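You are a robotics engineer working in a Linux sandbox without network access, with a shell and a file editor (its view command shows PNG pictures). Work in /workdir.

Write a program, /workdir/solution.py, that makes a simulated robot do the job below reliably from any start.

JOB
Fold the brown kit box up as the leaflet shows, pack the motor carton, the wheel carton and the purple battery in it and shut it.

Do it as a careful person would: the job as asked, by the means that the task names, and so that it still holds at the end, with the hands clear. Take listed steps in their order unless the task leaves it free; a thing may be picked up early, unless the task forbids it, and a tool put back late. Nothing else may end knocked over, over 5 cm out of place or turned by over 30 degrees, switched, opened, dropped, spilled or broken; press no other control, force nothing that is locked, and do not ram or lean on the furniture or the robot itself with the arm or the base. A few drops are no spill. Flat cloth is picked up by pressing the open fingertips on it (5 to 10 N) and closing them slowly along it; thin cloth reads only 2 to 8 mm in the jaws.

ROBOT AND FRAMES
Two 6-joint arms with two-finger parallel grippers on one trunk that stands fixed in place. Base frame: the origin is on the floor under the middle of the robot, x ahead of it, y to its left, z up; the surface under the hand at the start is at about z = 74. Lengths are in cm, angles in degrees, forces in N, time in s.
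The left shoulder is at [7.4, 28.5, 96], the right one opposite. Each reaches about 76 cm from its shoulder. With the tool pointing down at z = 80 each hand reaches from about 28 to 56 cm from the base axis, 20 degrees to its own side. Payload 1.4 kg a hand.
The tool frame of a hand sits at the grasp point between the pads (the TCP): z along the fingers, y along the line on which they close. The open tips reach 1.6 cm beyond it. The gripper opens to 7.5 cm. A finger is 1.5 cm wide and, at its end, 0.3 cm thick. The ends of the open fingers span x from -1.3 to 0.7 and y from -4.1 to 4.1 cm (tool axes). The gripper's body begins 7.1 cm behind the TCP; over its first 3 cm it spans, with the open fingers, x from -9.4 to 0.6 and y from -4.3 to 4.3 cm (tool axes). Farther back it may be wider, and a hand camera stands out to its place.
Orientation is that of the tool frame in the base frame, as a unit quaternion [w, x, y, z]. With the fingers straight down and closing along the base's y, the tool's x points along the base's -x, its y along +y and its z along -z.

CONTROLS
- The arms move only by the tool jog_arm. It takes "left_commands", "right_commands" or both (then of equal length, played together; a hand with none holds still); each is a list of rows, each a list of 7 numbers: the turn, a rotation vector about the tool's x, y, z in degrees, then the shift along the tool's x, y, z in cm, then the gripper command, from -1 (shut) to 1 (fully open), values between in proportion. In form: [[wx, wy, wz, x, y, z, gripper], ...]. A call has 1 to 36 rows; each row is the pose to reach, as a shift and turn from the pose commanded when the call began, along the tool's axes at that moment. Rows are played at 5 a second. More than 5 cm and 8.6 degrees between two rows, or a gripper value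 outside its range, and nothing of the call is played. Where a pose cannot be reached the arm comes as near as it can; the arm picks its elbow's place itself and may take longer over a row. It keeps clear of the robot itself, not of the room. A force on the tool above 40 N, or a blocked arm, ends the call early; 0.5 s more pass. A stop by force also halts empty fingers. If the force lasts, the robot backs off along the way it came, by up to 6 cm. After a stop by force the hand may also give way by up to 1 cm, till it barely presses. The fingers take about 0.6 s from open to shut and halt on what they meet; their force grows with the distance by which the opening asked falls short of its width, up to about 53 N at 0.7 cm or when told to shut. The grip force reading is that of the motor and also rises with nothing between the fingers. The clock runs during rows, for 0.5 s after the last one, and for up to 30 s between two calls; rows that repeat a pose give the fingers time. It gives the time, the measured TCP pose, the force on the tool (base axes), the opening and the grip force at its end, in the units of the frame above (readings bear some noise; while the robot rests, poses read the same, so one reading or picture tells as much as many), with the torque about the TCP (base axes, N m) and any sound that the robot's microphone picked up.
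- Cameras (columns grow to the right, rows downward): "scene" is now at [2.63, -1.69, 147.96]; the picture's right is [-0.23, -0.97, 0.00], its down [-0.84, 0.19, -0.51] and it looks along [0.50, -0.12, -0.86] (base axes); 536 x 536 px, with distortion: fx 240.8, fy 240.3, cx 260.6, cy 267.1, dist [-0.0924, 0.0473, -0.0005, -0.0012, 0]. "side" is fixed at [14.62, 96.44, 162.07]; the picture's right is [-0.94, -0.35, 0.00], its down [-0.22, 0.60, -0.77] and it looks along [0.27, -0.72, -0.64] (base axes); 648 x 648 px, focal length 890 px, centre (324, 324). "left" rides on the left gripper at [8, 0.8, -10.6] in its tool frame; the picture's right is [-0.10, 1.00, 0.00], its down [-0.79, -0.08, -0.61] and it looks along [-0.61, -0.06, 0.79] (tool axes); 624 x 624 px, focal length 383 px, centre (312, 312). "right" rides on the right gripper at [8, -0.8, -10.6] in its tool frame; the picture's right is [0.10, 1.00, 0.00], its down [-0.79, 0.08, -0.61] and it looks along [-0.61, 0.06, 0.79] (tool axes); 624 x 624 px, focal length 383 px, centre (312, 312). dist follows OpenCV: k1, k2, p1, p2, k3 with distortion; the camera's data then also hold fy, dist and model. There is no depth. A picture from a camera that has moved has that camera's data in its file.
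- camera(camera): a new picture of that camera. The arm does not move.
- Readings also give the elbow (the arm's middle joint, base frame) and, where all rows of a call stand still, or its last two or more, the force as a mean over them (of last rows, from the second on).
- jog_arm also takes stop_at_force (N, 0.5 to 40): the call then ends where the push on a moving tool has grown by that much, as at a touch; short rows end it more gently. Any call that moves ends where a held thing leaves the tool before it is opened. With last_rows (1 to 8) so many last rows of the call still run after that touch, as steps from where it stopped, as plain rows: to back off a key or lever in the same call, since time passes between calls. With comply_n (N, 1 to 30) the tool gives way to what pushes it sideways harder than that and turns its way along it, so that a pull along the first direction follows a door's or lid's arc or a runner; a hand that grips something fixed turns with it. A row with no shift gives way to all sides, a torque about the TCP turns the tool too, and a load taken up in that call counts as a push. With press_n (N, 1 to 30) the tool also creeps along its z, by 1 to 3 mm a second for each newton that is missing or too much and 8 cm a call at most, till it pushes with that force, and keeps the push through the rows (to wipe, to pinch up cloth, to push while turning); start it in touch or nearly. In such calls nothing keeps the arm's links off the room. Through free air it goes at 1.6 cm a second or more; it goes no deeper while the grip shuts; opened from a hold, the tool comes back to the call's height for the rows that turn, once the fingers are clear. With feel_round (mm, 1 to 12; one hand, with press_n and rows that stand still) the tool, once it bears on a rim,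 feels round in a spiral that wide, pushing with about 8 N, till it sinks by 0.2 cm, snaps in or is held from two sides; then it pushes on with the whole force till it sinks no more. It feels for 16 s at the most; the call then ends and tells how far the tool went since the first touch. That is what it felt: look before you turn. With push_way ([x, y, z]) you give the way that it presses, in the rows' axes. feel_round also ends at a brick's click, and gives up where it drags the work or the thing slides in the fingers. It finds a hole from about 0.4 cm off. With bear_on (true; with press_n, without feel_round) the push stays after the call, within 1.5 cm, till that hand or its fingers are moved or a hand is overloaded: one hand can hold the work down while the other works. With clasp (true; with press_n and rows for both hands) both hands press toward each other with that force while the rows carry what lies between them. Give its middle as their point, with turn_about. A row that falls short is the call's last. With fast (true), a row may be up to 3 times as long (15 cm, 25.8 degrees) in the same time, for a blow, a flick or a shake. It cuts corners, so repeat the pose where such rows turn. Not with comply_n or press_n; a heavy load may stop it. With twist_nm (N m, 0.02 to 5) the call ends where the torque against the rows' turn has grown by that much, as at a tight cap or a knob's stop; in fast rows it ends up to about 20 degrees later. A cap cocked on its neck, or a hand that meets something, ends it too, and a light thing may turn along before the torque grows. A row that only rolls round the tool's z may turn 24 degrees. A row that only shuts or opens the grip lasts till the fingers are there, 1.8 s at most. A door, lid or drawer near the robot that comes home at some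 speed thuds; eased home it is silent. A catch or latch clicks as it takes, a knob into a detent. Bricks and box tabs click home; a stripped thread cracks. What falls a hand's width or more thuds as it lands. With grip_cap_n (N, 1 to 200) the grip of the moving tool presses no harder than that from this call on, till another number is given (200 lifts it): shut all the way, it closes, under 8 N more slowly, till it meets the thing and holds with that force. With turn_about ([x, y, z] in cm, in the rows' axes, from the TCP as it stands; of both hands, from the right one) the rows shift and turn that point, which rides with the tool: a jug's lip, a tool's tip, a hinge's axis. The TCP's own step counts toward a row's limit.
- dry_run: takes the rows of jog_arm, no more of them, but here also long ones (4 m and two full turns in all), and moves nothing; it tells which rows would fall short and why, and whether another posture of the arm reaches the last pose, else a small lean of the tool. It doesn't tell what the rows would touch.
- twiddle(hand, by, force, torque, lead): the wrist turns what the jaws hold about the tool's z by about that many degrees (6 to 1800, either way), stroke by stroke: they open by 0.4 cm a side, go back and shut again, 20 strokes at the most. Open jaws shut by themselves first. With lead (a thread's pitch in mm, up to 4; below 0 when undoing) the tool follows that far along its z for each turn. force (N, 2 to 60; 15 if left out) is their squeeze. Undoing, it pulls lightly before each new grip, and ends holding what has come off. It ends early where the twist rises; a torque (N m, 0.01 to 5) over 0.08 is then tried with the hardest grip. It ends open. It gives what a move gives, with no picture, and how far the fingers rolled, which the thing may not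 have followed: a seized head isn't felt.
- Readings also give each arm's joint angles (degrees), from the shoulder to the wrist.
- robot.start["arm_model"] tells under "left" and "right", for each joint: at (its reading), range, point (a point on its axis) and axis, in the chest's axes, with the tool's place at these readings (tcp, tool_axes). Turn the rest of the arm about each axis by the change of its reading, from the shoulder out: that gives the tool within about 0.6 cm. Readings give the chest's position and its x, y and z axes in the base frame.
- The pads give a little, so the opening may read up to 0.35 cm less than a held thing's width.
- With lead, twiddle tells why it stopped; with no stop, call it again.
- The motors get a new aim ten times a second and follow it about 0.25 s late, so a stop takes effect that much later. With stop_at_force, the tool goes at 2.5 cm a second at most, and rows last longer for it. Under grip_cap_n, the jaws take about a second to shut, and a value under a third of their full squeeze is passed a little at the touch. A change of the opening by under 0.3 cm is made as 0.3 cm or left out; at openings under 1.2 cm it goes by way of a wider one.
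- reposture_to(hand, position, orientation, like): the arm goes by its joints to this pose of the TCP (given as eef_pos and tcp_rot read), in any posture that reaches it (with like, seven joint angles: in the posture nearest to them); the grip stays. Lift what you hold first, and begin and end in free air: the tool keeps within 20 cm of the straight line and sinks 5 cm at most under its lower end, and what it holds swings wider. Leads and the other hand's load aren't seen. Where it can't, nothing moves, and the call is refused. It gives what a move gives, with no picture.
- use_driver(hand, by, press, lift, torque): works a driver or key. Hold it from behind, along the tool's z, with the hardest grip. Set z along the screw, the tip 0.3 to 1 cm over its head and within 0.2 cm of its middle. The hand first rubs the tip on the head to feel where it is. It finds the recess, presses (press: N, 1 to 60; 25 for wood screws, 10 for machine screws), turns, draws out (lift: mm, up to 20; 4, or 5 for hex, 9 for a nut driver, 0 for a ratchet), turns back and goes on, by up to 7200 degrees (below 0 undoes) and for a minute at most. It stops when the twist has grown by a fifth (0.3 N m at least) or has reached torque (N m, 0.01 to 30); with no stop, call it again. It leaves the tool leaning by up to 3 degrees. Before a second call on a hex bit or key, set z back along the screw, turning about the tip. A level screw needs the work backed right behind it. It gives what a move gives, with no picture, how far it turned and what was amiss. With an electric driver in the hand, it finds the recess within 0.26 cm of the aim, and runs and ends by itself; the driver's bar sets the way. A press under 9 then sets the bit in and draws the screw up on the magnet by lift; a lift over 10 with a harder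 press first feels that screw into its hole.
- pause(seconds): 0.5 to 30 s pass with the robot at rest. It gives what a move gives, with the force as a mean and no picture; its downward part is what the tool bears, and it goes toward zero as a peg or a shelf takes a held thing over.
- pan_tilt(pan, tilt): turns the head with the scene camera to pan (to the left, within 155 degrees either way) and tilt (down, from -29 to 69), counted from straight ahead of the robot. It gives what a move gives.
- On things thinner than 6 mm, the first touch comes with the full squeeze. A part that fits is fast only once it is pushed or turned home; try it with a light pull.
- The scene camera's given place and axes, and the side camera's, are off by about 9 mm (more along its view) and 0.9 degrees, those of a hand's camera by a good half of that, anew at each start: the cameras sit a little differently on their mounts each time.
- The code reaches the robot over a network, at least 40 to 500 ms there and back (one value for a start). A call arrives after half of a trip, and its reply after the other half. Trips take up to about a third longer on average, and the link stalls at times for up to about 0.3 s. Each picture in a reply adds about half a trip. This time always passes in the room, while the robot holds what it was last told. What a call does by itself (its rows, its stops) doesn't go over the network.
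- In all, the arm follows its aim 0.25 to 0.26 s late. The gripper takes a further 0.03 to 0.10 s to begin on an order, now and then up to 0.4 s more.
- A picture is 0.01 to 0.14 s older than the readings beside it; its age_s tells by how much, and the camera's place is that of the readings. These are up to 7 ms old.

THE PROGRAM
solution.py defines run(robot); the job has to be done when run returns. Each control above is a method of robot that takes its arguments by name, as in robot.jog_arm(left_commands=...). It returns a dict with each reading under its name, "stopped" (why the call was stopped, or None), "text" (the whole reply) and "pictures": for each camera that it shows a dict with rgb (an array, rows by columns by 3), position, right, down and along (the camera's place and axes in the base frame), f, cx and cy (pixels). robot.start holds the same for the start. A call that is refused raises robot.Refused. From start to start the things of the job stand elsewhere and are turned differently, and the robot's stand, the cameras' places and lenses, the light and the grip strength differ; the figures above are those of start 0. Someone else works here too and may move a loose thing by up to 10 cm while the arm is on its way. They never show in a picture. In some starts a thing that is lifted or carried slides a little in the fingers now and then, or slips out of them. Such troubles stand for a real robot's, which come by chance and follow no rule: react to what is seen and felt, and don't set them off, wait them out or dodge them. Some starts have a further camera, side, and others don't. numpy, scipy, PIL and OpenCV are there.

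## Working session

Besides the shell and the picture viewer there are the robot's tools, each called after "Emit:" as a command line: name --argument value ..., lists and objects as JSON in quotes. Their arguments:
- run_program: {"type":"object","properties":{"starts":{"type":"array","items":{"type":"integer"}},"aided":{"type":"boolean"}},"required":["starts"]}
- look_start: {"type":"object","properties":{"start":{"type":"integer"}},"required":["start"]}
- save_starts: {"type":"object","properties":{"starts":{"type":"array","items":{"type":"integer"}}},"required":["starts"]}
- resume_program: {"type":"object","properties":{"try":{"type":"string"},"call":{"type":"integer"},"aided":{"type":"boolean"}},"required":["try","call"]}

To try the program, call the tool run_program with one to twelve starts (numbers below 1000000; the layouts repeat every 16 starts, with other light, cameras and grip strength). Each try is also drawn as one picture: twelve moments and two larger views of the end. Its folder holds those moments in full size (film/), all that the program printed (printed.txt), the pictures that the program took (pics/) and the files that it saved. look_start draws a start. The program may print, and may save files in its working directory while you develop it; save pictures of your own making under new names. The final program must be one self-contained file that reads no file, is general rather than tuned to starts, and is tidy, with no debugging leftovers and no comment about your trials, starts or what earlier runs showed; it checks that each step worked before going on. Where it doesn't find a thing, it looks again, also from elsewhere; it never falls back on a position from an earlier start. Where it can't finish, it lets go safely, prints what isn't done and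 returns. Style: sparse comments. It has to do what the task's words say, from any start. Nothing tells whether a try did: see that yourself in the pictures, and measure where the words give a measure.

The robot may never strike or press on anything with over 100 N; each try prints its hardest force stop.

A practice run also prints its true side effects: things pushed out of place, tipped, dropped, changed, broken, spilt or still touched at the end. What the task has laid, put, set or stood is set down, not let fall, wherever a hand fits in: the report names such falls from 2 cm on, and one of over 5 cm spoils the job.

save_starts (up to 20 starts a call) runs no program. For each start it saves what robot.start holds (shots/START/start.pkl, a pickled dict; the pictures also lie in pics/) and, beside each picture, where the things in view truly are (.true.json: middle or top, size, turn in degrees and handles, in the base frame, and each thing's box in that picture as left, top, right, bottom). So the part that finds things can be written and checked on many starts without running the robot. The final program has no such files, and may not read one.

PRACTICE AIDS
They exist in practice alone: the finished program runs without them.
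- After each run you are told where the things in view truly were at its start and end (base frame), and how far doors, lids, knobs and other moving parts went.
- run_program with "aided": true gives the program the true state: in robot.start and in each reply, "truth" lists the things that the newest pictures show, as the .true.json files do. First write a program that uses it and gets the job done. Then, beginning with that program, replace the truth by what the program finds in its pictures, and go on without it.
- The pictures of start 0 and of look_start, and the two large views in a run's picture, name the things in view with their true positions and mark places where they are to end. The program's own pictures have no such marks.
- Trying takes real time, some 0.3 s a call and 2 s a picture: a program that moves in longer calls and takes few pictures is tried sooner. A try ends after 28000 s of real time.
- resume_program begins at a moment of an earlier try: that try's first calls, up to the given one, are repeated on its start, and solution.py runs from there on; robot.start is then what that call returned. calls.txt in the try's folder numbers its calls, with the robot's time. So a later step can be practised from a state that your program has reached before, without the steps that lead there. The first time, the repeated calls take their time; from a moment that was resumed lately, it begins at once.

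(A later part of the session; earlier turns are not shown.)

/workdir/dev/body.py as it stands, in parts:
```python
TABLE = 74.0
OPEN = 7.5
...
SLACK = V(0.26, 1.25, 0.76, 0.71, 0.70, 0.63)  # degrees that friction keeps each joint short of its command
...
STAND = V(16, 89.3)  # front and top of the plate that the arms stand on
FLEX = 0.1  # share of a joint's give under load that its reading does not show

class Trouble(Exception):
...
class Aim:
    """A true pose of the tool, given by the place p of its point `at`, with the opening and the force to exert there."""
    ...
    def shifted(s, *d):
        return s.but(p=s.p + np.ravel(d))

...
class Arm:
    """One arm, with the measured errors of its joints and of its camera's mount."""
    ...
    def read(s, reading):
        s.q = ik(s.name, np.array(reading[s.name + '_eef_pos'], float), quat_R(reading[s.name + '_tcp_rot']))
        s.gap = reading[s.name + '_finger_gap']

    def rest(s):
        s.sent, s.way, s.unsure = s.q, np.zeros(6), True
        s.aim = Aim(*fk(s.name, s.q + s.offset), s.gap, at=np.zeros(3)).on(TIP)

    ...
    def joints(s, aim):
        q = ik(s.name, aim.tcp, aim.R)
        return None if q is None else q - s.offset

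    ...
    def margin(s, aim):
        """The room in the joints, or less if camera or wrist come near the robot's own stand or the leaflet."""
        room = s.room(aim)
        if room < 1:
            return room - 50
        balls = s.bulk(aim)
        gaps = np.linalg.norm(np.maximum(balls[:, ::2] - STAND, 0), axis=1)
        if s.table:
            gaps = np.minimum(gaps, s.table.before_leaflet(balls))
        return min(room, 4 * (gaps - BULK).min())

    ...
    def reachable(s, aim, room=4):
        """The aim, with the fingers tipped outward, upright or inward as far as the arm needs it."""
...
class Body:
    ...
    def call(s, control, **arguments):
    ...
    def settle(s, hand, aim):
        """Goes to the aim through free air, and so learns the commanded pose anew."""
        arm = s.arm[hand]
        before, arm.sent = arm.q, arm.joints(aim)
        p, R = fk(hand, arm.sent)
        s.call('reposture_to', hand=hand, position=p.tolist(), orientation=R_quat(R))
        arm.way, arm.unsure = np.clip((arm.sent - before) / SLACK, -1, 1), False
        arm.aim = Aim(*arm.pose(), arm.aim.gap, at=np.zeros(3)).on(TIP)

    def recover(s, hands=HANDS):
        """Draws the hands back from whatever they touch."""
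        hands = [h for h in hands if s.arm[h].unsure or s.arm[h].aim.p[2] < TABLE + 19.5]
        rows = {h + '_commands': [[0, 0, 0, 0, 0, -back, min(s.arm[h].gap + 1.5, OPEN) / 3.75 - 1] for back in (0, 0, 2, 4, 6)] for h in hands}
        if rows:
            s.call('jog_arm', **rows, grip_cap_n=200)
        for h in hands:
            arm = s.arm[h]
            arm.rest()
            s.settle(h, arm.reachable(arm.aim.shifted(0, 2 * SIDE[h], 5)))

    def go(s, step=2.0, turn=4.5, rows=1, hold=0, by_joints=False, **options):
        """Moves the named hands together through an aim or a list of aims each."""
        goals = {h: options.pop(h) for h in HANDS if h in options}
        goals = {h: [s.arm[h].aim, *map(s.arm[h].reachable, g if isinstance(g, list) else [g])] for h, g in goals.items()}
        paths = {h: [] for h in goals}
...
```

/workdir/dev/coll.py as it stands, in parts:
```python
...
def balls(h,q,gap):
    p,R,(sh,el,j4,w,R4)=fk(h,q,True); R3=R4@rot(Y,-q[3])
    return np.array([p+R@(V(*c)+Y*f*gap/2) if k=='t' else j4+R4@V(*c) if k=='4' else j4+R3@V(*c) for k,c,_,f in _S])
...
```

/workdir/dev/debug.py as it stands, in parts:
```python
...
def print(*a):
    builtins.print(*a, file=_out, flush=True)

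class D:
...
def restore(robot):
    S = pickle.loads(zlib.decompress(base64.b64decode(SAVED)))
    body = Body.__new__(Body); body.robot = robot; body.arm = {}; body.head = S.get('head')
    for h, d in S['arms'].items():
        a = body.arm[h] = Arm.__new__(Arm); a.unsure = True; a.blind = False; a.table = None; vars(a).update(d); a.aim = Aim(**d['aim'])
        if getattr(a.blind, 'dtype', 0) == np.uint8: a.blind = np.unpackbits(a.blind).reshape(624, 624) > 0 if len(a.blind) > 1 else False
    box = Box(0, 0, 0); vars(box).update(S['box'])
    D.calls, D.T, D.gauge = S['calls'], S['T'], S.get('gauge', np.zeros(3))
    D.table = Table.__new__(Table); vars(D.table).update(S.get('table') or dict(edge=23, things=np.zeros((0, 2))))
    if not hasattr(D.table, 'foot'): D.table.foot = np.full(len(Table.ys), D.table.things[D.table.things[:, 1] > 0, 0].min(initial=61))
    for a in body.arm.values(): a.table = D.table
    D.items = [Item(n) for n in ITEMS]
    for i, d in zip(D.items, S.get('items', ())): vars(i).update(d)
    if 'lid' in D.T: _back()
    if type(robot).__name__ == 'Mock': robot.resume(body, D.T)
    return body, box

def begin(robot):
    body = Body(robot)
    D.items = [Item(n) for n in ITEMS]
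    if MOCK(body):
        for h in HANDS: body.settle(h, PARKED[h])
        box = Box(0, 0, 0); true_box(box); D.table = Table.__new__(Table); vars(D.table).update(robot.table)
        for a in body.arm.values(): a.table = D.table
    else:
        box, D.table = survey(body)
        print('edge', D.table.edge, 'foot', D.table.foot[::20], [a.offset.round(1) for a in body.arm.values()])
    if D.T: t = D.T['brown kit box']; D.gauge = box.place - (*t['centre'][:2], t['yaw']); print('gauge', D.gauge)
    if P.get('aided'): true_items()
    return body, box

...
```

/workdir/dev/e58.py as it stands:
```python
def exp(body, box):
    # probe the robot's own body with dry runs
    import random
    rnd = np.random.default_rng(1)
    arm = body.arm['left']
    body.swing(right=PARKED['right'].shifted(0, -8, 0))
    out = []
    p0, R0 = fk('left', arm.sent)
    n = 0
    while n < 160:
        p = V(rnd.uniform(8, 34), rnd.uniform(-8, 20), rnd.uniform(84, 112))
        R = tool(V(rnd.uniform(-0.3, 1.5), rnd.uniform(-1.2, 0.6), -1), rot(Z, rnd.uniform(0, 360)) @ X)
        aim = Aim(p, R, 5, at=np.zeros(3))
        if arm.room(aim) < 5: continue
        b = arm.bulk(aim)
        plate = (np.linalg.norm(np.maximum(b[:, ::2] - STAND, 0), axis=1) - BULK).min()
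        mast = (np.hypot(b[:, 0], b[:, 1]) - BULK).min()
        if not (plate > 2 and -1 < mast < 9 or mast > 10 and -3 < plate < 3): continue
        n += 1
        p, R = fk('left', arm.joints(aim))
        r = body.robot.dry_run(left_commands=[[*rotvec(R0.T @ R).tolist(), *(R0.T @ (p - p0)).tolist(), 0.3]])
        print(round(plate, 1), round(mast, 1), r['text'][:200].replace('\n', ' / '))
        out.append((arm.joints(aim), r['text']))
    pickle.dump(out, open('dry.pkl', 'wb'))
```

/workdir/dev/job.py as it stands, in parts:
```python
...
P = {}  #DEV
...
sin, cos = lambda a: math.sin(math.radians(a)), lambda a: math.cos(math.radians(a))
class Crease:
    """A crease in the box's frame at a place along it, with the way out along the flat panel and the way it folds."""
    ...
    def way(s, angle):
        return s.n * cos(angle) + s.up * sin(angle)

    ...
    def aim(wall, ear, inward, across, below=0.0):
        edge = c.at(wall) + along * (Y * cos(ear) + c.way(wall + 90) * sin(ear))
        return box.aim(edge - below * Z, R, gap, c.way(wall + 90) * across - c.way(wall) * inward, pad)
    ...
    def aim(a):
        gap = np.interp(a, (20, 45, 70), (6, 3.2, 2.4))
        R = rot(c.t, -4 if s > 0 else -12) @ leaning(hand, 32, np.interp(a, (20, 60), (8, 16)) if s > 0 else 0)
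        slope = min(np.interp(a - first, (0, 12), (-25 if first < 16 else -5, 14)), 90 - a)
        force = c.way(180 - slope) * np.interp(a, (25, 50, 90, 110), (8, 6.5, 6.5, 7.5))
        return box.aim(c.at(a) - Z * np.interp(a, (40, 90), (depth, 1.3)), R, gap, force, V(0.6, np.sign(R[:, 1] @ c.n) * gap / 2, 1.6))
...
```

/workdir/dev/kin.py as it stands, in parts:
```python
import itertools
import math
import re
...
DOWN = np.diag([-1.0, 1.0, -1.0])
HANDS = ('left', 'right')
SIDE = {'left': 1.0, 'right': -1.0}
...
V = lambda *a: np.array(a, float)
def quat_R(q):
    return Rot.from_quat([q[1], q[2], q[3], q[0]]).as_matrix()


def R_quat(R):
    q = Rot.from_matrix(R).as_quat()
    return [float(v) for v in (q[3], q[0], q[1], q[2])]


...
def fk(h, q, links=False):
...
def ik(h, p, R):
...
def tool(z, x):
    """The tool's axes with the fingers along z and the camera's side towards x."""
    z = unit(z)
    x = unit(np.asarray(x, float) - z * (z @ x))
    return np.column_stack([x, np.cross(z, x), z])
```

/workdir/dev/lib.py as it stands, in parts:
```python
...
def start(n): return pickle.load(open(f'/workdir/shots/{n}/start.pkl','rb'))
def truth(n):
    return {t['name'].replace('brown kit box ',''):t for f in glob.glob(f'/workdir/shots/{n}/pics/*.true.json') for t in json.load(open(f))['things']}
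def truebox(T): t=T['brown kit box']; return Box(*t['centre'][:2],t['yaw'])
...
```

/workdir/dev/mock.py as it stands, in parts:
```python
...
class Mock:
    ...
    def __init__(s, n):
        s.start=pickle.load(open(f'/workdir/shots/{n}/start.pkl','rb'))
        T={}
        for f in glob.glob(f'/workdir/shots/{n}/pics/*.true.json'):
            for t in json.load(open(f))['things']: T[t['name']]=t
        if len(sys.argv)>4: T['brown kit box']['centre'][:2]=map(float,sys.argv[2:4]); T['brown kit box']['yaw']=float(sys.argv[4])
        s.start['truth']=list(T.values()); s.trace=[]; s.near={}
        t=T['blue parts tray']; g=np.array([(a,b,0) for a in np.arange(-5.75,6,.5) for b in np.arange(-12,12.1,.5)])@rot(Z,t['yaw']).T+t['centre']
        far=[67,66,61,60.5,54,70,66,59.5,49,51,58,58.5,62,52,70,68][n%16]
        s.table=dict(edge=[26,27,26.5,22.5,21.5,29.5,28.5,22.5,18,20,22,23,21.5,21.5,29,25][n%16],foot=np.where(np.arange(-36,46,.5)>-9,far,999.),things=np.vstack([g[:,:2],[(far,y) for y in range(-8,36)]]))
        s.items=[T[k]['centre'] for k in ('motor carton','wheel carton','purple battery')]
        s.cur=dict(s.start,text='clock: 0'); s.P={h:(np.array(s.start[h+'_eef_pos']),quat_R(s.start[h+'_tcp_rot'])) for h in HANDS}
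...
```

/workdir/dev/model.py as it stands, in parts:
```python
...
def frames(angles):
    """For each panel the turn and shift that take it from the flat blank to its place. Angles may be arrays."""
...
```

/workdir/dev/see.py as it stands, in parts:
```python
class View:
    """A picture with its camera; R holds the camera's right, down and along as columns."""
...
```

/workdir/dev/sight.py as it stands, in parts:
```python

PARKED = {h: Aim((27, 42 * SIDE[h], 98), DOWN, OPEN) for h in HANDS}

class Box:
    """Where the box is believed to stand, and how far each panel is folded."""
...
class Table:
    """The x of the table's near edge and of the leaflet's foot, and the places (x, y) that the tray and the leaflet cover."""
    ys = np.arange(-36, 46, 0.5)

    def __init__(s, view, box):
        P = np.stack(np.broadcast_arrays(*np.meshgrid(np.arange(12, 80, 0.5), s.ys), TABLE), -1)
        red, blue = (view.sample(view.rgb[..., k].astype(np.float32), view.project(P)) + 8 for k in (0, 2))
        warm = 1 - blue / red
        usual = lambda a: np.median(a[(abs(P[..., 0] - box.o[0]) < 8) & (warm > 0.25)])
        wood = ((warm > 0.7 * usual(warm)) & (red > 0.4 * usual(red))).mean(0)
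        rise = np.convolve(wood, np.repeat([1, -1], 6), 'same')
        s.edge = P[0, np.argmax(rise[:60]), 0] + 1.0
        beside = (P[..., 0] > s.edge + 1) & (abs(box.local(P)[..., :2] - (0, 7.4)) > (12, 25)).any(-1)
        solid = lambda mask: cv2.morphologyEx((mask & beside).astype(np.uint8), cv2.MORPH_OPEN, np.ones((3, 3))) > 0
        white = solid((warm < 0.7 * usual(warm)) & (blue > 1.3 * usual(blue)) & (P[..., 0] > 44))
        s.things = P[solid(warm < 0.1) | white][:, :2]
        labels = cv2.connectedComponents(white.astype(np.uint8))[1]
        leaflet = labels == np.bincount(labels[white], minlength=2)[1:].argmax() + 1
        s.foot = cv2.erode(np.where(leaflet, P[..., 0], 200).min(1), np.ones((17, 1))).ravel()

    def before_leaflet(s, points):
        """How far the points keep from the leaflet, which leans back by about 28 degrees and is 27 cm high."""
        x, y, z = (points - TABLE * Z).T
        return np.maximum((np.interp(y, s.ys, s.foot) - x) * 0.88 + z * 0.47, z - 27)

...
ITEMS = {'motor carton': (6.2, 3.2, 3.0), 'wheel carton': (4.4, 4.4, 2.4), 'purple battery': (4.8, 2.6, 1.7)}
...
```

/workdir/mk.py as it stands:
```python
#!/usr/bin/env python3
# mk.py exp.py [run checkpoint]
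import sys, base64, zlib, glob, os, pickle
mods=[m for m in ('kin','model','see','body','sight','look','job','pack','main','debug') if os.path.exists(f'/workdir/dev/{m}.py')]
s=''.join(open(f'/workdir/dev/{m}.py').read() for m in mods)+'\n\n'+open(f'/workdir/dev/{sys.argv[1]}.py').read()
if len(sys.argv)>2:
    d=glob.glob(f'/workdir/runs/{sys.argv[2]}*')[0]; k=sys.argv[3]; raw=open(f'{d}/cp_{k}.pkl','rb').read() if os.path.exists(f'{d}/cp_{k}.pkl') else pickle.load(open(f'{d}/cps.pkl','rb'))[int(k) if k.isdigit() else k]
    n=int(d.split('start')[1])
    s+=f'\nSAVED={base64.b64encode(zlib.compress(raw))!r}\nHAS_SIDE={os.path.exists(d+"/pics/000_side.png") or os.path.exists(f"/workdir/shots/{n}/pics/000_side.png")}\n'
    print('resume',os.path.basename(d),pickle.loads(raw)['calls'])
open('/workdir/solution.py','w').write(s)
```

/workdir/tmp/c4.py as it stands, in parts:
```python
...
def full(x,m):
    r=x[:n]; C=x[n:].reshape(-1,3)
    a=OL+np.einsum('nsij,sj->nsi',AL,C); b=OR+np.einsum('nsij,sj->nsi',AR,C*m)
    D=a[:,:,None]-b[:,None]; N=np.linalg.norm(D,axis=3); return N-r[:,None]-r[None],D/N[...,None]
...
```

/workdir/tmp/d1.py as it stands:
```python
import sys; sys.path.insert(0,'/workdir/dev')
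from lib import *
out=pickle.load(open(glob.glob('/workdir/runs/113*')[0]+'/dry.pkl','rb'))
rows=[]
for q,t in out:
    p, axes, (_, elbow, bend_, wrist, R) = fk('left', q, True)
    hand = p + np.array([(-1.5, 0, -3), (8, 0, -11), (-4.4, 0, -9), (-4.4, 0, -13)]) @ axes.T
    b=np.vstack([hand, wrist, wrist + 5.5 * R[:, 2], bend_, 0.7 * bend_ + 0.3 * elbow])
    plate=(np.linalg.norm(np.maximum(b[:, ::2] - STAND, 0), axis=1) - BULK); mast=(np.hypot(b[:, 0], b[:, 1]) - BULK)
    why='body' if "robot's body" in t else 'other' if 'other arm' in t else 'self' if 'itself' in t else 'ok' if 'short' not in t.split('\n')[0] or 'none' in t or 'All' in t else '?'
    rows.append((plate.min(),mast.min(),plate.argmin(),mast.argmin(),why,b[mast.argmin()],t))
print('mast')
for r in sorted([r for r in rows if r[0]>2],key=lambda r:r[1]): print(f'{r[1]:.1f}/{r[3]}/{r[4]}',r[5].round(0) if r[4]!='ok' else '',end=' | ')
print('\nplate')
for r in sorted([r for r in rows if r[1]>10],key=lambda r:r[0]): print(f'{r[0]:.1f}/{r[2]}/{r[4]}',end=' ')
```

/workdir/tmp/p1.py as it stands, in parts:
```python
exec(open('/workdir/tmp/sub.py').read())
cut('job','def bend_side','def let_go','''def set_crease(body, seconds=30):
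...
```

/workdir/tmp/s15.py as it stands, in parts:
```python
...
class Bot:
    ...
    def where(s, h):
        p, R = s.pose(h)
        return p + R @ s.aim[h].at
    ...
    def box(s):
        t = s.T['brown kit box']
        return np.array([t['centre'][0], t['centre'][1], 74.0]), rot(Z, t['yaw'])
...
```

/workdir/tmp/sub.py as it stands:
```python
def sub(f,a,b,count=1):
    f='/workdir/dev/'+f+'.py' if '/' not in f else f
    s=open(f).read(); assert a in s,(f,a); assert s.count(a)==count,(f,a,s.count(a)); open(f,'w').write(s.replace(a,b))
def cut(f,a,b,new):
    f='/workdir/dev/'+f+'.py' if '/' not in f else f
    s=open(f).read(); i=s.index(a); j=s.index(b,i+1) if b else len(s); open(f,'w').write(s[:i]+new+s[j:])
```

View /workdir/tmp/a.png

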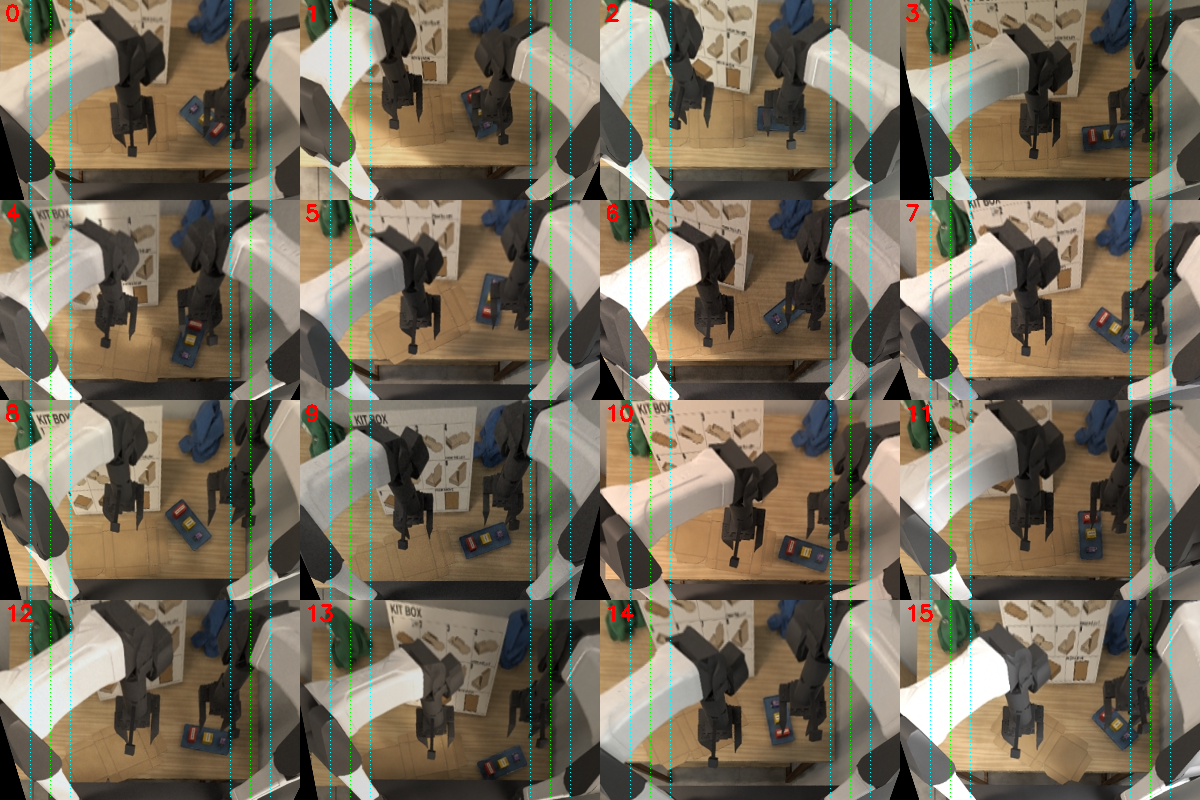

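```bash
cd /workdir && python3 - <<'E'
import sys; sys.path.insert(0,'/workdir/dev')
from lib import *
import coll
L,_,_=pickle.load(open(glob.glob('/workdir/runs/113*')[0]+'/log.pkl','rb'))
r=L[-1][2]; print(r['right_eef_pos'],r['right_elbow'])
q=ik('right',V(*r['right_eef_pos']),quat_R(r['right_tcp_rot']))
b=coll.balls('right',q,7.5); print((b[:,1]-coll.RAD).round(1))
for y in (-42,-36,-32):
  b=coll.balls('right',ik('right',V(27,y,99.6),DOWN),7.5); print(y,(b[:,1]-coll.RAD).min())
for n in range(16):
    v=View(start(n)['pictures']['scene']); T=truth(n)
    print(n,[ (T[k]['centre'][:2]) for k in ITEMS], start(n)['right_eef_pos'])
E
```

```text
[33.66, -44.05, 99.59] [12.4, -32.99, 121.9]
[-41.4 -48.6 -42.  -49.2 -41.2 -48.4 -42.5 -49.8 -47.9 -47.2 -49.9 -47.5 -48.8 -47.6 -50.2 -45.9 -49.5 -49.1 -44.1 -41.6 -39.1 -37.5]
-42 -48.34942401405762
-36 -42.046431587443855
-32 -38.09382866956301
0 [[43.5, -32.7], [48.7, -27.3], [53.9, -21.9]] [31.22, -24.07, 95.03]
1 [[58.7, -11.8], [51.8, -14.6], [44.9, -17.4]] [30.65, -12.52, 95.16]
2 [[49.7, -8.0], [49.5, -15.5], [49.3, -23.0]] [31.39, -11.22, 95.11]
3 [[39.7, -20.1], [40.4, -27.6], [41.2, -35.0]] [30.39, -25.13, 95.08]
4 [[45.7, -20.4], [38.6, -17.9], [31.5, -15.4]] [30.29, -13.57, 97.57]
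5 [[52.6, -17.8], [59.9, -19.4], [67.3, -21.0]] [35.1, -17.69, 95.13]
6 [[59.6, -24.6], [55.0, -18.7], [50.3, -12.9]] [35.41, -17.17, 95.15]
7 [[48.2, -26.7], [43.6, -32.7], [39.0, -38.6]] [31.01, -31.13, 95.07]
8 [[51.2, -14.2], [45.4, -18.9], [39.5, -23.6]] [31.79, -23.24, 99.8]
9 [[36.7, -10.0], [39.2, -17.1], [41.8, -24.1]] [35.59, -16.68, 95.07]
10 [[35.8, -18.6], [33.5, -25.8], [31.2, -32.9]] [31.52, -23.75, 95.09]
11 [[48.6, -21.8], [41.2, -22.2], [33.7, -22.6]] [33.41, -20.76, 95.14]
12 [[41.6, -19.6], [40.1, -26.9], [38.7, -34.3]] [33.21, -21.26, 95.09]
13 [[24.3, -20.2], [27.2, -27.1], [30.2, -34.0]] [29.7, -25.95, 97.82]
14 [[43.9, -16.2], [51.2, -14.7], [58.6, -13.3]] [30.18, -13.89, 101.15]
15 [[54.3, -29.5], [48.9, -34.6], [43.5, -39.8]] [31.95, -23.06, 101.53]
```

```bash
cd /workdir && cat > tmp/p2.py <<'E'
exec(open('/workdir/tmp/sub.py').read())
sub('sight',"PARKED = {h: Aim((27, 42 * SIDE[h], 98), DOWN, OPEN) for h in HANDS}","PARKED = {'left': Aim((27, 42, 98), DOWN, OPEN), 'right': Aim((27, -32, 98), DOWN, OPEN)}")
sub('sight',"""The x of the table's near edge and of the leaflet's foot, and the places (x, y) that the tray and the leaflet cover.\"\"\"
    ys = np.arange(-36, 46, 0.5)""","""The x of the table's near edge and of the leaflet's foot, the y of its right end, and the places that other things cover.\"\"\"
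    ys = np.arange(-62, 46, 0.5)""")
sub('sight',"""        wood = ((warm > 0.7 * usual(warm)) & (red > 0.4 * usual(red))).mean(0)
        rise = np.convolve(wood, np.repeat([1, -1], 6), 'same')
        s.edge = P[0, np.argmax(rise[:60]), 0] + 1.0
        beside = (P[..., 0] > s.edge + 1) & (abs""","""        wood = (warm > 0.7 * usual(warm)) & (red > 0.4 * usual(red))
        rise = np.convolve(wood[s.ys > -36].mean(0), np.repeat([1, -1], 6), 'same')
        s.edge = P[0, np.argmax(rise[:60]), 0] + 1.0
        bare = ((warm > 0.85 * usual(warm)) & wood & (P[..., 0] > s.edge)).sum(1) > 12
        s.end = s.ys[s.ys < -38][~bare[s.ys < -38]].max(initial=-62)
        beside = (P[..., 0] > s.edge + 1) & (P[..., 1] > -36) & (abs""")
cut('sight','    def before_leaflet','    def gap','''    def clearance(s, points):
        """How far the points keep from a wall at the table's end and from the leaflet, which leans back and is 27 cm high."""
        x, y, z = (points - TABLE * Z).T
        return np.minimum(np.maximum((np.interp(y, s.ys, s.foot) - x) * 0.88 + z * 0.47, z - 27), y - s.end + 3)

''')
sub('body','s.table.before_leaflet(balls)','s.table.clearance(balls)')
sub('debug',"    for a in body.arm.values(): a.table = D.table\n    D.items","    if len(D.table.foot) < len(Table.ys): D.table.foot = np.r_[np.full(len(Table.ys) - len(D.table.foot), 200), D.table.foot]; D.table.end = -45\n    for a in body.arm.values(): a.table = D.table\n    D.items")
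sub('debug',"'foot', D.table.foot[::20]","'end', D.table.end, 'foot', D.table.foot[60::20]")
sub('mock',"foot=np.where(np.arange(-36,46,.5)>-9,far,999.)","end=[-50,-41,-43,-50,-41,-48,-44,-53,-48,-39,-54,-45,-50,-50,-44,-50][n%16],foot=np.where(np.arange(-62,46,.5)>-9,far,999.)")
sub('e58',"PARKED['right'].shifted(0, -8, 0)","PARKED['right']")
E
python3 tmp/p2.py; python3 - <<'E'
import sys; sys.path.insert(0,'/workdir/dev')
from lib import *
for n in range(20):
    try: v=View(start(n)['pictures']['scene']); T=truth(n)
    except: continue
    t=Table(v,truebox(T)); print(n,t.edge,t.end,end=' | ')
E
./mk.py e58 110_start11 69
```

```text
0 26.0 -53.0 | 1 27.0 -42.5 | 2 26.5 -42.5 | 3 22.5 -53.5 | 4 21.5 -44.5 | 5 29.0 -49.5 | 6 28.5 -42.5 | 7 22.5 -56.0 | 8 22.0 -47.5 | 9 21.0 -42.5 | 10 21.0 -54.5 | 11 23.0 -45.0 | 12 21.5 -53.5 | 13 21.5 -50.0 | 14 28.0 -42.0 | 15 25.0 -54.5 | resume 110_start11 69
```

Emit:
resume_program --try "110_start11" --call 69

```text
start 11: the program ran to its end; ended at 165 s after 161 calls; force stops 0; side effects: none; picture: runs/114_start11/film.png
truly, at the start (base frame, cm): brown kit box middle [38.7, 5.2, 74.1], turned 9.0 degrees; motor carton middle [48.6, -21.8, 75.9], turned -85.0 degrees; brown kit box inside top [38.7, 5.4, 74.3], turned 9.0 degrees; wheel carton middle [41.2, -22.2, 75.6], turned -85.0 degrees; purple battery middle [33.7, -22.6, 75.2], turned -90.0 degrees; blue parts tray middle [41.2, -22.2, 74.6], turned -87.0 degrees; brown kit box inner wall middle [41.3, -11.1, 74.1], turned to 0.0 degrees (shut 90.0, open 0.0); brown kit box left side middle [27.3, 3.4, 74.1], turned to 0.0 degrees (shut 90.0, open 0.0); brown kit box left front ear middle [29.0, -7.7, 74.1], turned to -0.0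 degrees (shut 90.0, open 0.0); brown kit box wall top middle [40.9, -8.4, 74.1], turned to -0.0 degrees (shut 90.0, open 0.0); brown kit box front wall middle [40.4, -5.7, 74.1], turned to -0.0 degrees (shut 90.0, open 0.0); brown kit box left back ear middle [25.6, 14.3, 74.1], turned to 0.0 degrees (shut 90.0, open 0.0); brown kit box back wall middle [37.0, 16.2, 74.1], turned to -0.0 degrees (shut 90.0, open 0.0); brown kit box right front ear middle [51.9, -4.1, 74.1], turned to -0.0 degrees (shut 90.0, open 0.0); brown kit box left lid wing middle [24.9, 25.3, 74.1], turned to 0.0 degrees (shut 90.0, open 0.0); brown kit box right side middle [50.1, 7.0, 74.1], turned to 0.0 degrees (shut 90.0, open 0.0)
truly, at the end (base frame, cm): brown kit box middle [39.8, 11.7, 74.2], turned 2.0 degrees; motor carton middle [48.6, -21.8, 75.9], turned -85.0 degrees; brown kit box inside top [39.8, 11.8, 74.3], turned 2.0 degrees; wheel carton middle [41.2, -22.2, 75.6], turned -85.0 degrees; purple battery middle [33.7, -22.6, 75.2], turned -90.0 degrees; brown kit box left lid wing middle [28.7, 33.3, 74.2], turned to 0.2 degrees (shut 90.0, open 0.0); brown kit box lid middle [39.2, 33.3, 74.1], turned to 0.0 degrees (shut 90.0, open 0.0); brown kit box left back ear middle [28.0, 22.4, 74.2], turned to 0.2 degrees (shut 90.0, open 0.0); brown kit box back wall middle [39.5, 22.7, 74.2], turned to -0.0 degrees (shut 90.0, open 0.0); brown kit box lid flap middle [38.9, 43.4, 74.2], turned to 0.2 degrees (shut 90.0, open 0.0); brown kit box right back ear middle [49.1, 22.4, 77.0], turned to 36.8 degrees (shut 90.0, open 0.0); brown kit box right lid wing middle [49.8, 33.9, 74.2], turned to 0.2 degrees (shut 90.0, open 0.0); brown kit box left side middle [28.2, 11.3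, 74.2], turned to 0.2 degrees (shut 90.0, open 0.0); blue parts tray middle [41.2, -22.2, 74.6], turned -87.0 degrees; brown kit box right side middle [50.6, 11.9, 75.9], turned to 47.9 degrees (shut 90.0, open 0.0); brown kit box left front ear middle [28.6, 0.1, 74.2], turned to 0.1 degrees (shut 90.0, open 0.0)
truly, parts that move: brown kit box inner wall turns from 90 (shut) to 0 (open) degrees: 0 at the start, 0 to 0 on the way, -0 at the end; brown kit box left side turns from 90 (shut) to 0 (open) degrees: 0 at the start, 0 to 0.2 on the way, 0.2 at the end; brown kit box left front ear turns from 90 (shut) to 0 (open) degrees: -0 at the start, -0 to 0.1 on the way, 0.1 at the end; brown kit box wall top turns from 90 (shut) to 0 (open) degrees: -0 at the start, -0 to -0 on the way, 0 at the end; brown kit box front wall turns from 90 (shut) to 0 (open) degrees: -0 at the start, -0 to 0.1 on the way, 0.1 at the end; brown kit box left back ear turns from 90 (shut) to 0 (open) degrees: 0 at the start, 0 to 0.2 on the way, 0.2 at the end; brown kit box back wall turns from 90 (shut) to 0 (open) degrees: -0 at the start, -0 to -0 on the way, -0 at the end; brown kit box right front ear turns from 90 (shut) to 0 (open) degrees: -0 at the start, -0 to -0 on the way, -0 at the end
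```

```bash
cd /workdir && head -4 runs/114*/out.txt | cut -c1-260; sed -i 's/runs\/113/runs\/114/' tmp/d1.py; python3 tmp/d1.py
```

```text
16.8 1.7 every row is in reach
15.5 8.4 every row is in reach
0.9 16.0 every row is in reach
4.0 6.5 every row is in reach
mast
-0.6/7/body [  2.   2. 122.] | -0.6/6/ok  | -0.6/1/ok  | -0.5/1/ok  | -0.4/5/body [ -3.   2. 105.] | -0.4/1/ok  | -0.2/5/ok  | -0.1/6/ok  | -0.0/6/ok  | 0.0/5/body [ -4.   2. 106.] | 0.1/6/body [  5.   2. 118.] | 0.1/1/body [ -1.  -3. 111.] | 0.3/1/body [-2. -3. 99.] | 0.4/6/ok  | 0.6/5/ok  | 0.9/1/ok  | 1.0/6/ok  | 1.1/1/ok  | 1.4/6/ok  | 1.4/1/ok  | 1.6/1/ok  | 1.6/6/ok  | 1.7/5/ok  | 1.8/5/body [ -1.   6. 109.] | 2.3/5/ok  | 2.3/6/ok  | 2.3/6/ok  | 2.4/1/ok  | 2.5/5/ok  | 2.6/1/ok  | 2.8/5/ok  | 2.8/5/body [ -2.   7. 102.] | 2.8/2/body [ -1.   7. 107.] | 3.0/6/ok  | 3.0/5/ok  | 3.0/7/ok  | 3.1/1/ok  | 3.2/1/ok  | 3.2/1/ok  | 3.3/1/ok  | 3.4/5/ok  | 3.4/6/ok  | 3.5/5/ok  | 3.5/5/body [  6.   4. 106.] | 3.5/6/ok  | 3.6/2/body [ -1.   8. 115.] | 3.8/7/ok  | 3.9/6/ok  | 4.1/1/ok  | 4.1/5/ok  | 4.4/1/ok  | 4.4/7/ok  | 4.5/5/ok  | 4.7/6/ok  | 4.8/6/ok  | 4.8/5/ok  | 4.9/5/ok  | 4.9/5/ok  | 5.1/6/ok  | 5.1/5/ok  | 5.3/6/ok  | 5.3/1/ok  | 5.3/6/ok  | 5.4/2/ok  | 5.6/5/ok  | 5.7/6/ok  | 5.7/6/ok  | 5.9/5/ok  | 5.9/1/ok  | 6.1/2/ok  | 6.1/1/ok  | 6.2/5/ok  | 6.3/6/ok  | 6.3/6/ok  | 6.4/7/ok  | 6.5/5/ok  | 6.6/2/ok  | 6.6/7/ok  | 6.6/5/ok  | 6.7/1/ok  | 6.7/6/ok  | 6.8/5/ok  | 6.9/5/ok  | 7.0/5/ok  | 7.0/6/ok  | 7.1/2/ok  | 7.1/6/ok  | 7.2/5/ok  | 7.2/1/ok  | 7.3/6/ok  | 7.3/5/ok  | 7.4/6/ok  | 7.6/1/body [  8.   7. 108.] | 7.7/5/ok  | 7.7/1/ok  | 7.7/6/ok  | 7.7/6/ok  | 7.7/1/ok  | 7.8/5/ok  | 7.8/6/ok  | 7.9/6/ok  | 7.9/5/ok  | 8.0/6/ok  | 8.0/5/ok  | 8.1/1/ok  | 8.3/2/ok  | 8.3/5/body [ -1.  12. 107.] | 8.4/1/ok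  | 8.4/5/ok  | 8.5/1/ok  | 8.7/6/ok  | 8.7/5/ok  | 8.7/2/ok  | 8.8/6/ok  | 8.9/1/ok  | 8.9/6/ok  | 9.0/6/ok  | 10.1/1/ok  | 12.3/5/ok  | 13.0/2/ok  | 13.0/7/ok  | 14.3/1/ok  | 14.4/1/ok  | 14.7/6/ok  | 15.9/5/ok  | 16.1/1/ok  | 
plate
-2.3/1/ok -2.2/1/body -2.2/1/body -2.1/1/ok -2.0/2/body -2.0/0/body -2.0/0/body -1.9/1/body -1.8/4/ok -1.5/2/body -1.4/2/ok -0.9/2/body -0.7/2/body -0.7/1/ok -0.5/1/ok -0.2/1/ok -0.0/1/body 0.1/1/ok 0.4/1/ok 0.4/1/ok 0.5/0/body 0.5/0/body 0.5/1/ok 0.8/1/ok 0.9/2/ok 0.9/0/body 1.2/1/ok 1.4/2/ok 1.7/4/ok 1.7/1/ok 1.8/2/ok 1.8/2/ok 2.0/1/ok 2.0/1/ok 2.2/2/ok 2.3/0/ok 2.3/1/ok 2.4/0/ok 2.5/1/ok 2.5/1/ok 2.7/0/ok 2.9/2/ok 3.0/1/ok 
```

```bash
cd /workdir && cat > tmp/p3.py <<'E'
exec(open('/workdir/tmp/sub.py').read())
sub('body',"""        gaps = np.linalg.norm(np.maximum(balls[:, ::2] - STAND, 0), axis=1)
""","""        gaps = np.minimum(*(np.linalg.norm(np.maximum(beyond, 0), axis=1) for beyond in (balls[:, ::2] - STAND, abs(balls[:, :2]) - MAST)))
""")
sub('body',"FLEX = 0.1 ","MAST = V(3, 5)  # half depth and half width of the post that bears the head\nFLEX = 0.1 ")
sub('body',"come near the robot's own stand or the leaflet","come near the robot itself, the leaflet or the wall")
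cut('body',"        for h in hands:\n            arm = s.arm[h]\n            arm.rest()","    def go(","""        for h in hands:
            arm = s.arm[h]
            for shift in (0, 2, 5), (4, 4, 4), (2, 9, 8):
                arm.rest()
                with contextlib.suppress(Trouble):
                    s.settle(h, arm.reachable(arm.aim.shifted(V(1, SIDE[h], 1) * shift)))
                    break

""")
sub('body',"""        before, arm.sent = arm.q, arm.joints(aim)
        p, R = fk(hand, arm.sent)
        s.call('reposture_to', hand=hand, position=p.tolist(), orientation=R_quat(R))
        arm.way, arm.unsure = np.clip((arm.sent - before) / SLACK, -1, 1), False
""","""        before, goal = arm.q, arm.joints(aim)
        if goal is None:
            raise Trouble(f'the {hand} hand cannot reach {aim.p.round(1)}')
        p, R = fk(hand, goal)
        s.call('reposture_to', hand=hand, position=p.tolist(), orientation=R_quat(R))
        arm.sent, arm.way, arm.unsure = goal, np.clip((goal - before) / SLACK, -1, 1), False
""")
sub('kin',"import itertools\n","import contextlib\nimport itertools\n")
E
python3 tmp/p3.py; cat > tmp/w1.py <<'E'
import sys; sys.path.insert(0,'/workdir/dev')
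from lib import *
arm={h:Arm(h,start(0)) for h in HANDS}
def wg(box, side, angle, flip, slant=18):
    c, up = Crease(box, side + ' lid wing', 25.8, 3.95), frames(box.angles)['lid'][0] @ Y
    return box.aim(c.o + 2.3 * c.way(angle), tool(-up * cos(slant) - c.way(angle) * sin(slant), -flip*c.way(angle)), 0, (0, 0, 0), V(0.6*flip, 0, 1.6))
for side in HANDS:
  for flip in (1,-1):
    for x,y in ((36,8),(36,14),(40,8),(40,14)):
        print(side,flip,x,y)
        for sl in (40,52,64,76):
            line=[]
            for yaw in range(-30,61,10):
                b=Box(x,y,yaw,sl-40); b.angles.update({'back wall':35,'lid':5})
                ok=[a for a in range(0,171,10) if arm['left'].margin(wg(b,side,a,flip))>5]
                ap=[a for a in ok if arm['left'].margin((lambda g:g.shifted(-5*g.R[:,2]))(wg(b,side,a,flip)))>5]
                line.append(f'{ap[0] if ap else -1:3d}-{ok[-1]:3d}' if ok else '   .   ')
            print('  ',sl,' '.join(line))
E
python3 tmp/w1.py
```

```text
left 1 36 8
   40  -1-  0  -1-110 100-140  90-170  80-170 140-170 140-170    .       .       .   
   52  -1-100  -1-110  80-130  70-160  40-170  20-170  10-170   0-170  60-170  70-170
   64  -1- 90  -1-100  60-110  40-120  10-170   0-170   0-170  30-170  40-170 100-170
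   76  -1- 70  -1- 70  -1- 70  -1- 60   0- 50  -1- 50  -1- 30  -1-170  -1-170 170-170
left 1 36 14
   40    .     -1-  0   0-120  -1-150 100-170 140-170 140-170    .       .       .   
   52  -1-  0  -1-100  -1-120  -1-140  70-170  50-170  40-170  30-170   0-170  60-170
   64    .     -1- 90  -1-100  -1-110  40-120  30-170  30-170  20-170 110-170 100-170
   76    .     -1- 70  -1- 70  -1- 60  -1- 50  -1- 50  -1- 40  -1- 30  -1-170  -1-170
left 1 40 8
   40    .       .    100-130  90-160  70-170  50-170 140-170 140-170 140-160    .   
   52    .     -1-100  80-120  70-140  50-170  10-170   0-170   0-170  40-170  50-170
   64  -1- 90  -1- 90  60-100  40-110  20-130   0-170   0-170  10-170  20-170  10-170
   76  -1- 70  -1- 70  -1- 70  30- 60  10- 60   0- 50   0- 40  -1-170  -1-170 170-170
left 1 40 14
   40    .     -1-  0  -1-110 100-130  90-170  80-170 140-170 140-170 140-160    .   
   52    .       .     -1-110  80-130  70-160  50-170  20-170  10-170   0-170  40-170
   64    .     -1- 90  -1-100  60-100  40-120  20-140   0-170   0-170  10-170  10-170
   76  -1- 80  -1- 70  -1- 70  -1- 70  -1- 60   0- 60   0- 50  -1- 40  -1-170  -1-170
left -1 36 8
   40  -1- 90  10-120  20-150  20-150  30-140    .       .       .       .       .   
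   52  -1-100   0-120   0-130   0-130   0-120   0- 90   0- 40    .    150-170 120-170
   64  30- 90   0-100   0-110   0-100   0- 80   0- 60   0- 30    .    160-170 130-170
   76  -1- 70   0- 70   0- 70   0- 60   0- 50   0- 40  -1- 20  -1-170  -1-170 170-170
left -1 36 14
   40  -1- 60  -1-100  20-130  20-160  30-160    .       .       .       .       .   
   52  -1- 80  40-100  10-120   0-140   0-140  30-120  -1-100  -1- 20    .    130-170
   64  -1- 90  -1- 90  10-100   0-100   0-100   0- 80   0- 50  -1- 20    .    150-170
   76  -1- 70  -1- 70  -1- 70   0- 60   0- 50   0- 40  -1- 30  -1- 20  -1-170  -1-170
left -1 40 8
   40  -1- 70  10-110   0-140  20-150  20-140  50-120    .       .       .       .   
   52  -1- 80   0-110   0-130   0-130   0-110   0- 90   0- 60  -1- 10  -1-170 130-170
   64  -1- 80   0- 90   0-100   0-100   0- 90   0- 60   0- 40   0- 10 170-170 150-170
   76  -1- 70   0- 70   0- 70   0- 60   0- 60   0- 50   0- 30  -1- 20  -1-170 170-170
left -1 40 14
   40    .     -1- 90  10-120  20-150  20-150  50-140    .       .       .       .   
   52  -1- 60  -1- 90   0-110   0-130   0-130   0-120   0- 90   0- 50    .    160-170
   64  -1- 80  30- 90   0-100   0-100   0-100   0- 90   0- 60   0- 30  -1-  0 160-170
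   76  -1- 70  -1- 70   0- 70   0- 70   0- 60   0- 50   0- 40  -1- 30  -1- 10  -1-170
right 1 36 8
   40    .       .     -1- 90  90-100  70-110  50-130   0-140   0-140   0-140  10- 40
   52    .     -1-100  -1-110 100-120  80-130  70-140  40-150   0-170   0-170   0-170
   64    .     -1-110 120-120 120-130 110-140 110-150 100-160 100-170   0-170   0-170
   76    .     -1-120  -1-130 140-140 150-150 150-160 150-170 160-170 170-170  -1-170
right 1 36 14
   40    .       .       .     -1- 90  80-100  60-110  40-120   0-130   0-140  10- 40
   52    .       .     -1-100 100-110  90-110  80-120  70-140  40-150   0-170   0-170
   64    .       .     -1-110 120-120 110-130 110-140 100-150 100-160 100-170 100-170
   76    .       .     -1-120  -1-130 140-140 150-150 150-160 160-170 170-170  -1-170
right 1 40 8
   40    .       .       .     90-100  80-120  50-130  10-140   0-150   0-140   0-140
   52    .       .     -1-110 100-120  90-130  80-140  60-150   0-170   0-170   0-170
   64    .       .     -1-120 120-130 120-140 110-150 110-160 100-170   0-170   0-170
   76    .       .     -1-130  -1-140 150-150 150-160 150-170 160-170 170-170  -1-170
right 1 40 14
   40    .       .       .     -1- 90  90-100  70-110  50-130   0-140   0-140   0-140
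   52    .       .     -1-100  -1-110 100-120  90-130  70-140  50-150   0-170   0-170
   64    .       .     -1-110 120-120 120-130 110-140 110-150 100-160 100-170   0-170
   76    .       .     -1-120  -1-130 140-140 150-150 150-160 150-170 160-170 170-170
right -1 36 8
   40    .     -1-170 110-170  80-170  60-170  60-170  70-160  80-160    .       .   
   52    .    140-170 110-170  90-170  80-170  80-170  90-170 100-170 120-170  -1-170
   64  -1-170 150-170 130-170 120-170 110-170 100-170 110-170 120-170 140-170 170-170
   76  -1-170  -1-170 160-170 160-170 150-170 150-170 160-170 160-170 170-170  -1-170
right -1 36 14
   40    .       .    130-170 100-170  80-170  50-170  50-160  60-160    .       .   
   52    .     -1-170 130-170 110-170  90-170  70-170  70-170  80-170  90-170 110-170
   64    .     -1-170 140-170 120-170 110-170 110-170 100-170 100-170 120-170 140-170
   76  -1-170  -1-170 170-170 150-170 150-170 150-170 150-170 160-170 170-170  -1-170
right -1 40 8
   40    .       .    120-170  90-170  70-170  60-170  70-170  90-160 110-140    .   
   52    .     -1-170 130-170 100-170  80-170  80-170  90-170 110-170 120-170 150-170
   64    .     -1-170 150-170 130-170 120-170 110-170 110-170 120-170 140-170 160-170
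   76    .     -1-170  -1-170 170-170 160-170 160-170 160-170 160-170 170-170  -1-170
right -1 40 14
   40    .       .     -1-170 110-170  80-170  60-170  60-170  70-160  80-160    .   
   52    .       .    150-170 120-170 100-170  80-170  80-170  90-170 100-170 120-170
   64    .     -1-170 160-170 130-170 120-170 110-170 100-170 110-170 120-170 140-170
   76    .     -1-170  -1-170 170-170 160-170 150-170 150-170 160-170 160-170 170-170
```

```bash
cd /workdir && cat > tmp/w2.py <<'E'
exec(open('/workdir/tmp/w1.py').read().split('for side in')[0])
for side,flip in (('right',1),('right',-1)):
  for slant in (5,-8):
    for x,y in ((36,8),(38,12),(41,10)):
        print(side,flip,slant,x,y)
        for sl in (30,40,50):
            line=[]
            for yaw in range(-10,41,10):
                b=Box(x,y,yaw,0); b.angles.update({'back wall':sl-5,'lid':5})
                ok=[a for a in range(0,171,10) if arm['left'].margin(wg(b,side,a,flip,slant))>5]
                ap=[a for a in ok if arm['left'].margin((lambda g:g.shifted(-5*g.R[:,2]))(wg(b,side,a,flip,slant)))>5]
                line.append(f'{ap[0] if ap else -1:3d}-{ok[-1]:3d}' if ok else '   .   ')
            print('  ',sl,' '.join(line))
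E
python3 tmp/w2.py
```

```text
right 1 5 36 8
   30    .     -1- 80  80- 90   0-100   0-110  -1-120
   40    .     -1- 90  50-100   0-110   0-120   0-140
   50  -1- 90  80-100  30-110   0-120   0-140   0-150
right 1 5 38 12
   30    .       .     -1- 80  60- 90   0-100  -1-110
   40    .     -1- 90  80- 90  20-100   0-110   0-130
   50    .     -1-100  70-110   0-120   0-130   0-140
right 1 5 41 10
   30    .       .     -1- 90  50-100   0-110  70-130
   40    .     -1- 90  80-100  10-110   0-120   0-140
   50    .     -1-100  70-110   0-120   0-130   0-150
right 1 -8 36 8
   30    .     -1- 20   0- 70   0- 80  70- 90    .   
   40    .      0- 80   0- 90   0-100   0-110  -1-120
   50  -1- 50   0- 90   0-100   0-110   0-120   0-140
right 1 -8 38 12
   30    .       .     -1- 50   0- 70   0- 80  -1- 90
   40    .     -1-  0   0- 80   0- 90   0-100   0-110
   50    .     -1- 90   0- 90   0-100   0-110   0-130
right 1 -8 41 10
   30    .       .     -1- 70   0- 80   0- 90  -1-100
   40    .       .      0- 90   0-100   0-110   0-120
   50    .     -1- 90   0-100   0-110   0-120   0-130
right -1 5 36 8
   30    .     -1-170  40-170  40-170  40-150    .   
   40  -1-170  90-170  50-170  50-170  60-170  70-170
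   50  -1-170  50-170  60-170  70-170  80-170  90-170
right -1 5 38 12
   30    .       .     -1-170  30-170  40-160    .   
   40    .     -1-170  60-170  50-170  60-170  60-170
   50    .    130-170  50-170  60-170  70-170  80-170
right -1 5 41 10
   30    .       .    110-170  40-170  50-170  60-150
   40    .     -1-170  50-170  60-170  70-170  80-170
   50    .    150-170  60-170  70-170  80-170  90-170
right -1 -8 36 8
   30    .     -1- 50  40-170  40-170 100-150    .   
   40  -1- 40  40-100  50-170  60-170  60-170 120-170
   50  -1- 70  50-170  60-170  70-170  70-170  80-170
right -1 -8 38 12
   30    .       .     30- 70  40-170  60-170  -1-140
   40    .     -1- 60  40-130  50-170  60-170  90-170
   50  -1- 40  50- 90  50-170  60-170  70-170  80-170
right -1 -8 41 10
   30    .       .     40- 80  50-170  50-170 130-150
   40    .     -1- 60  50-130  60-170  70-170  80-170
   50    .     50- 90  60-170  70-170  80-170  90-170
```

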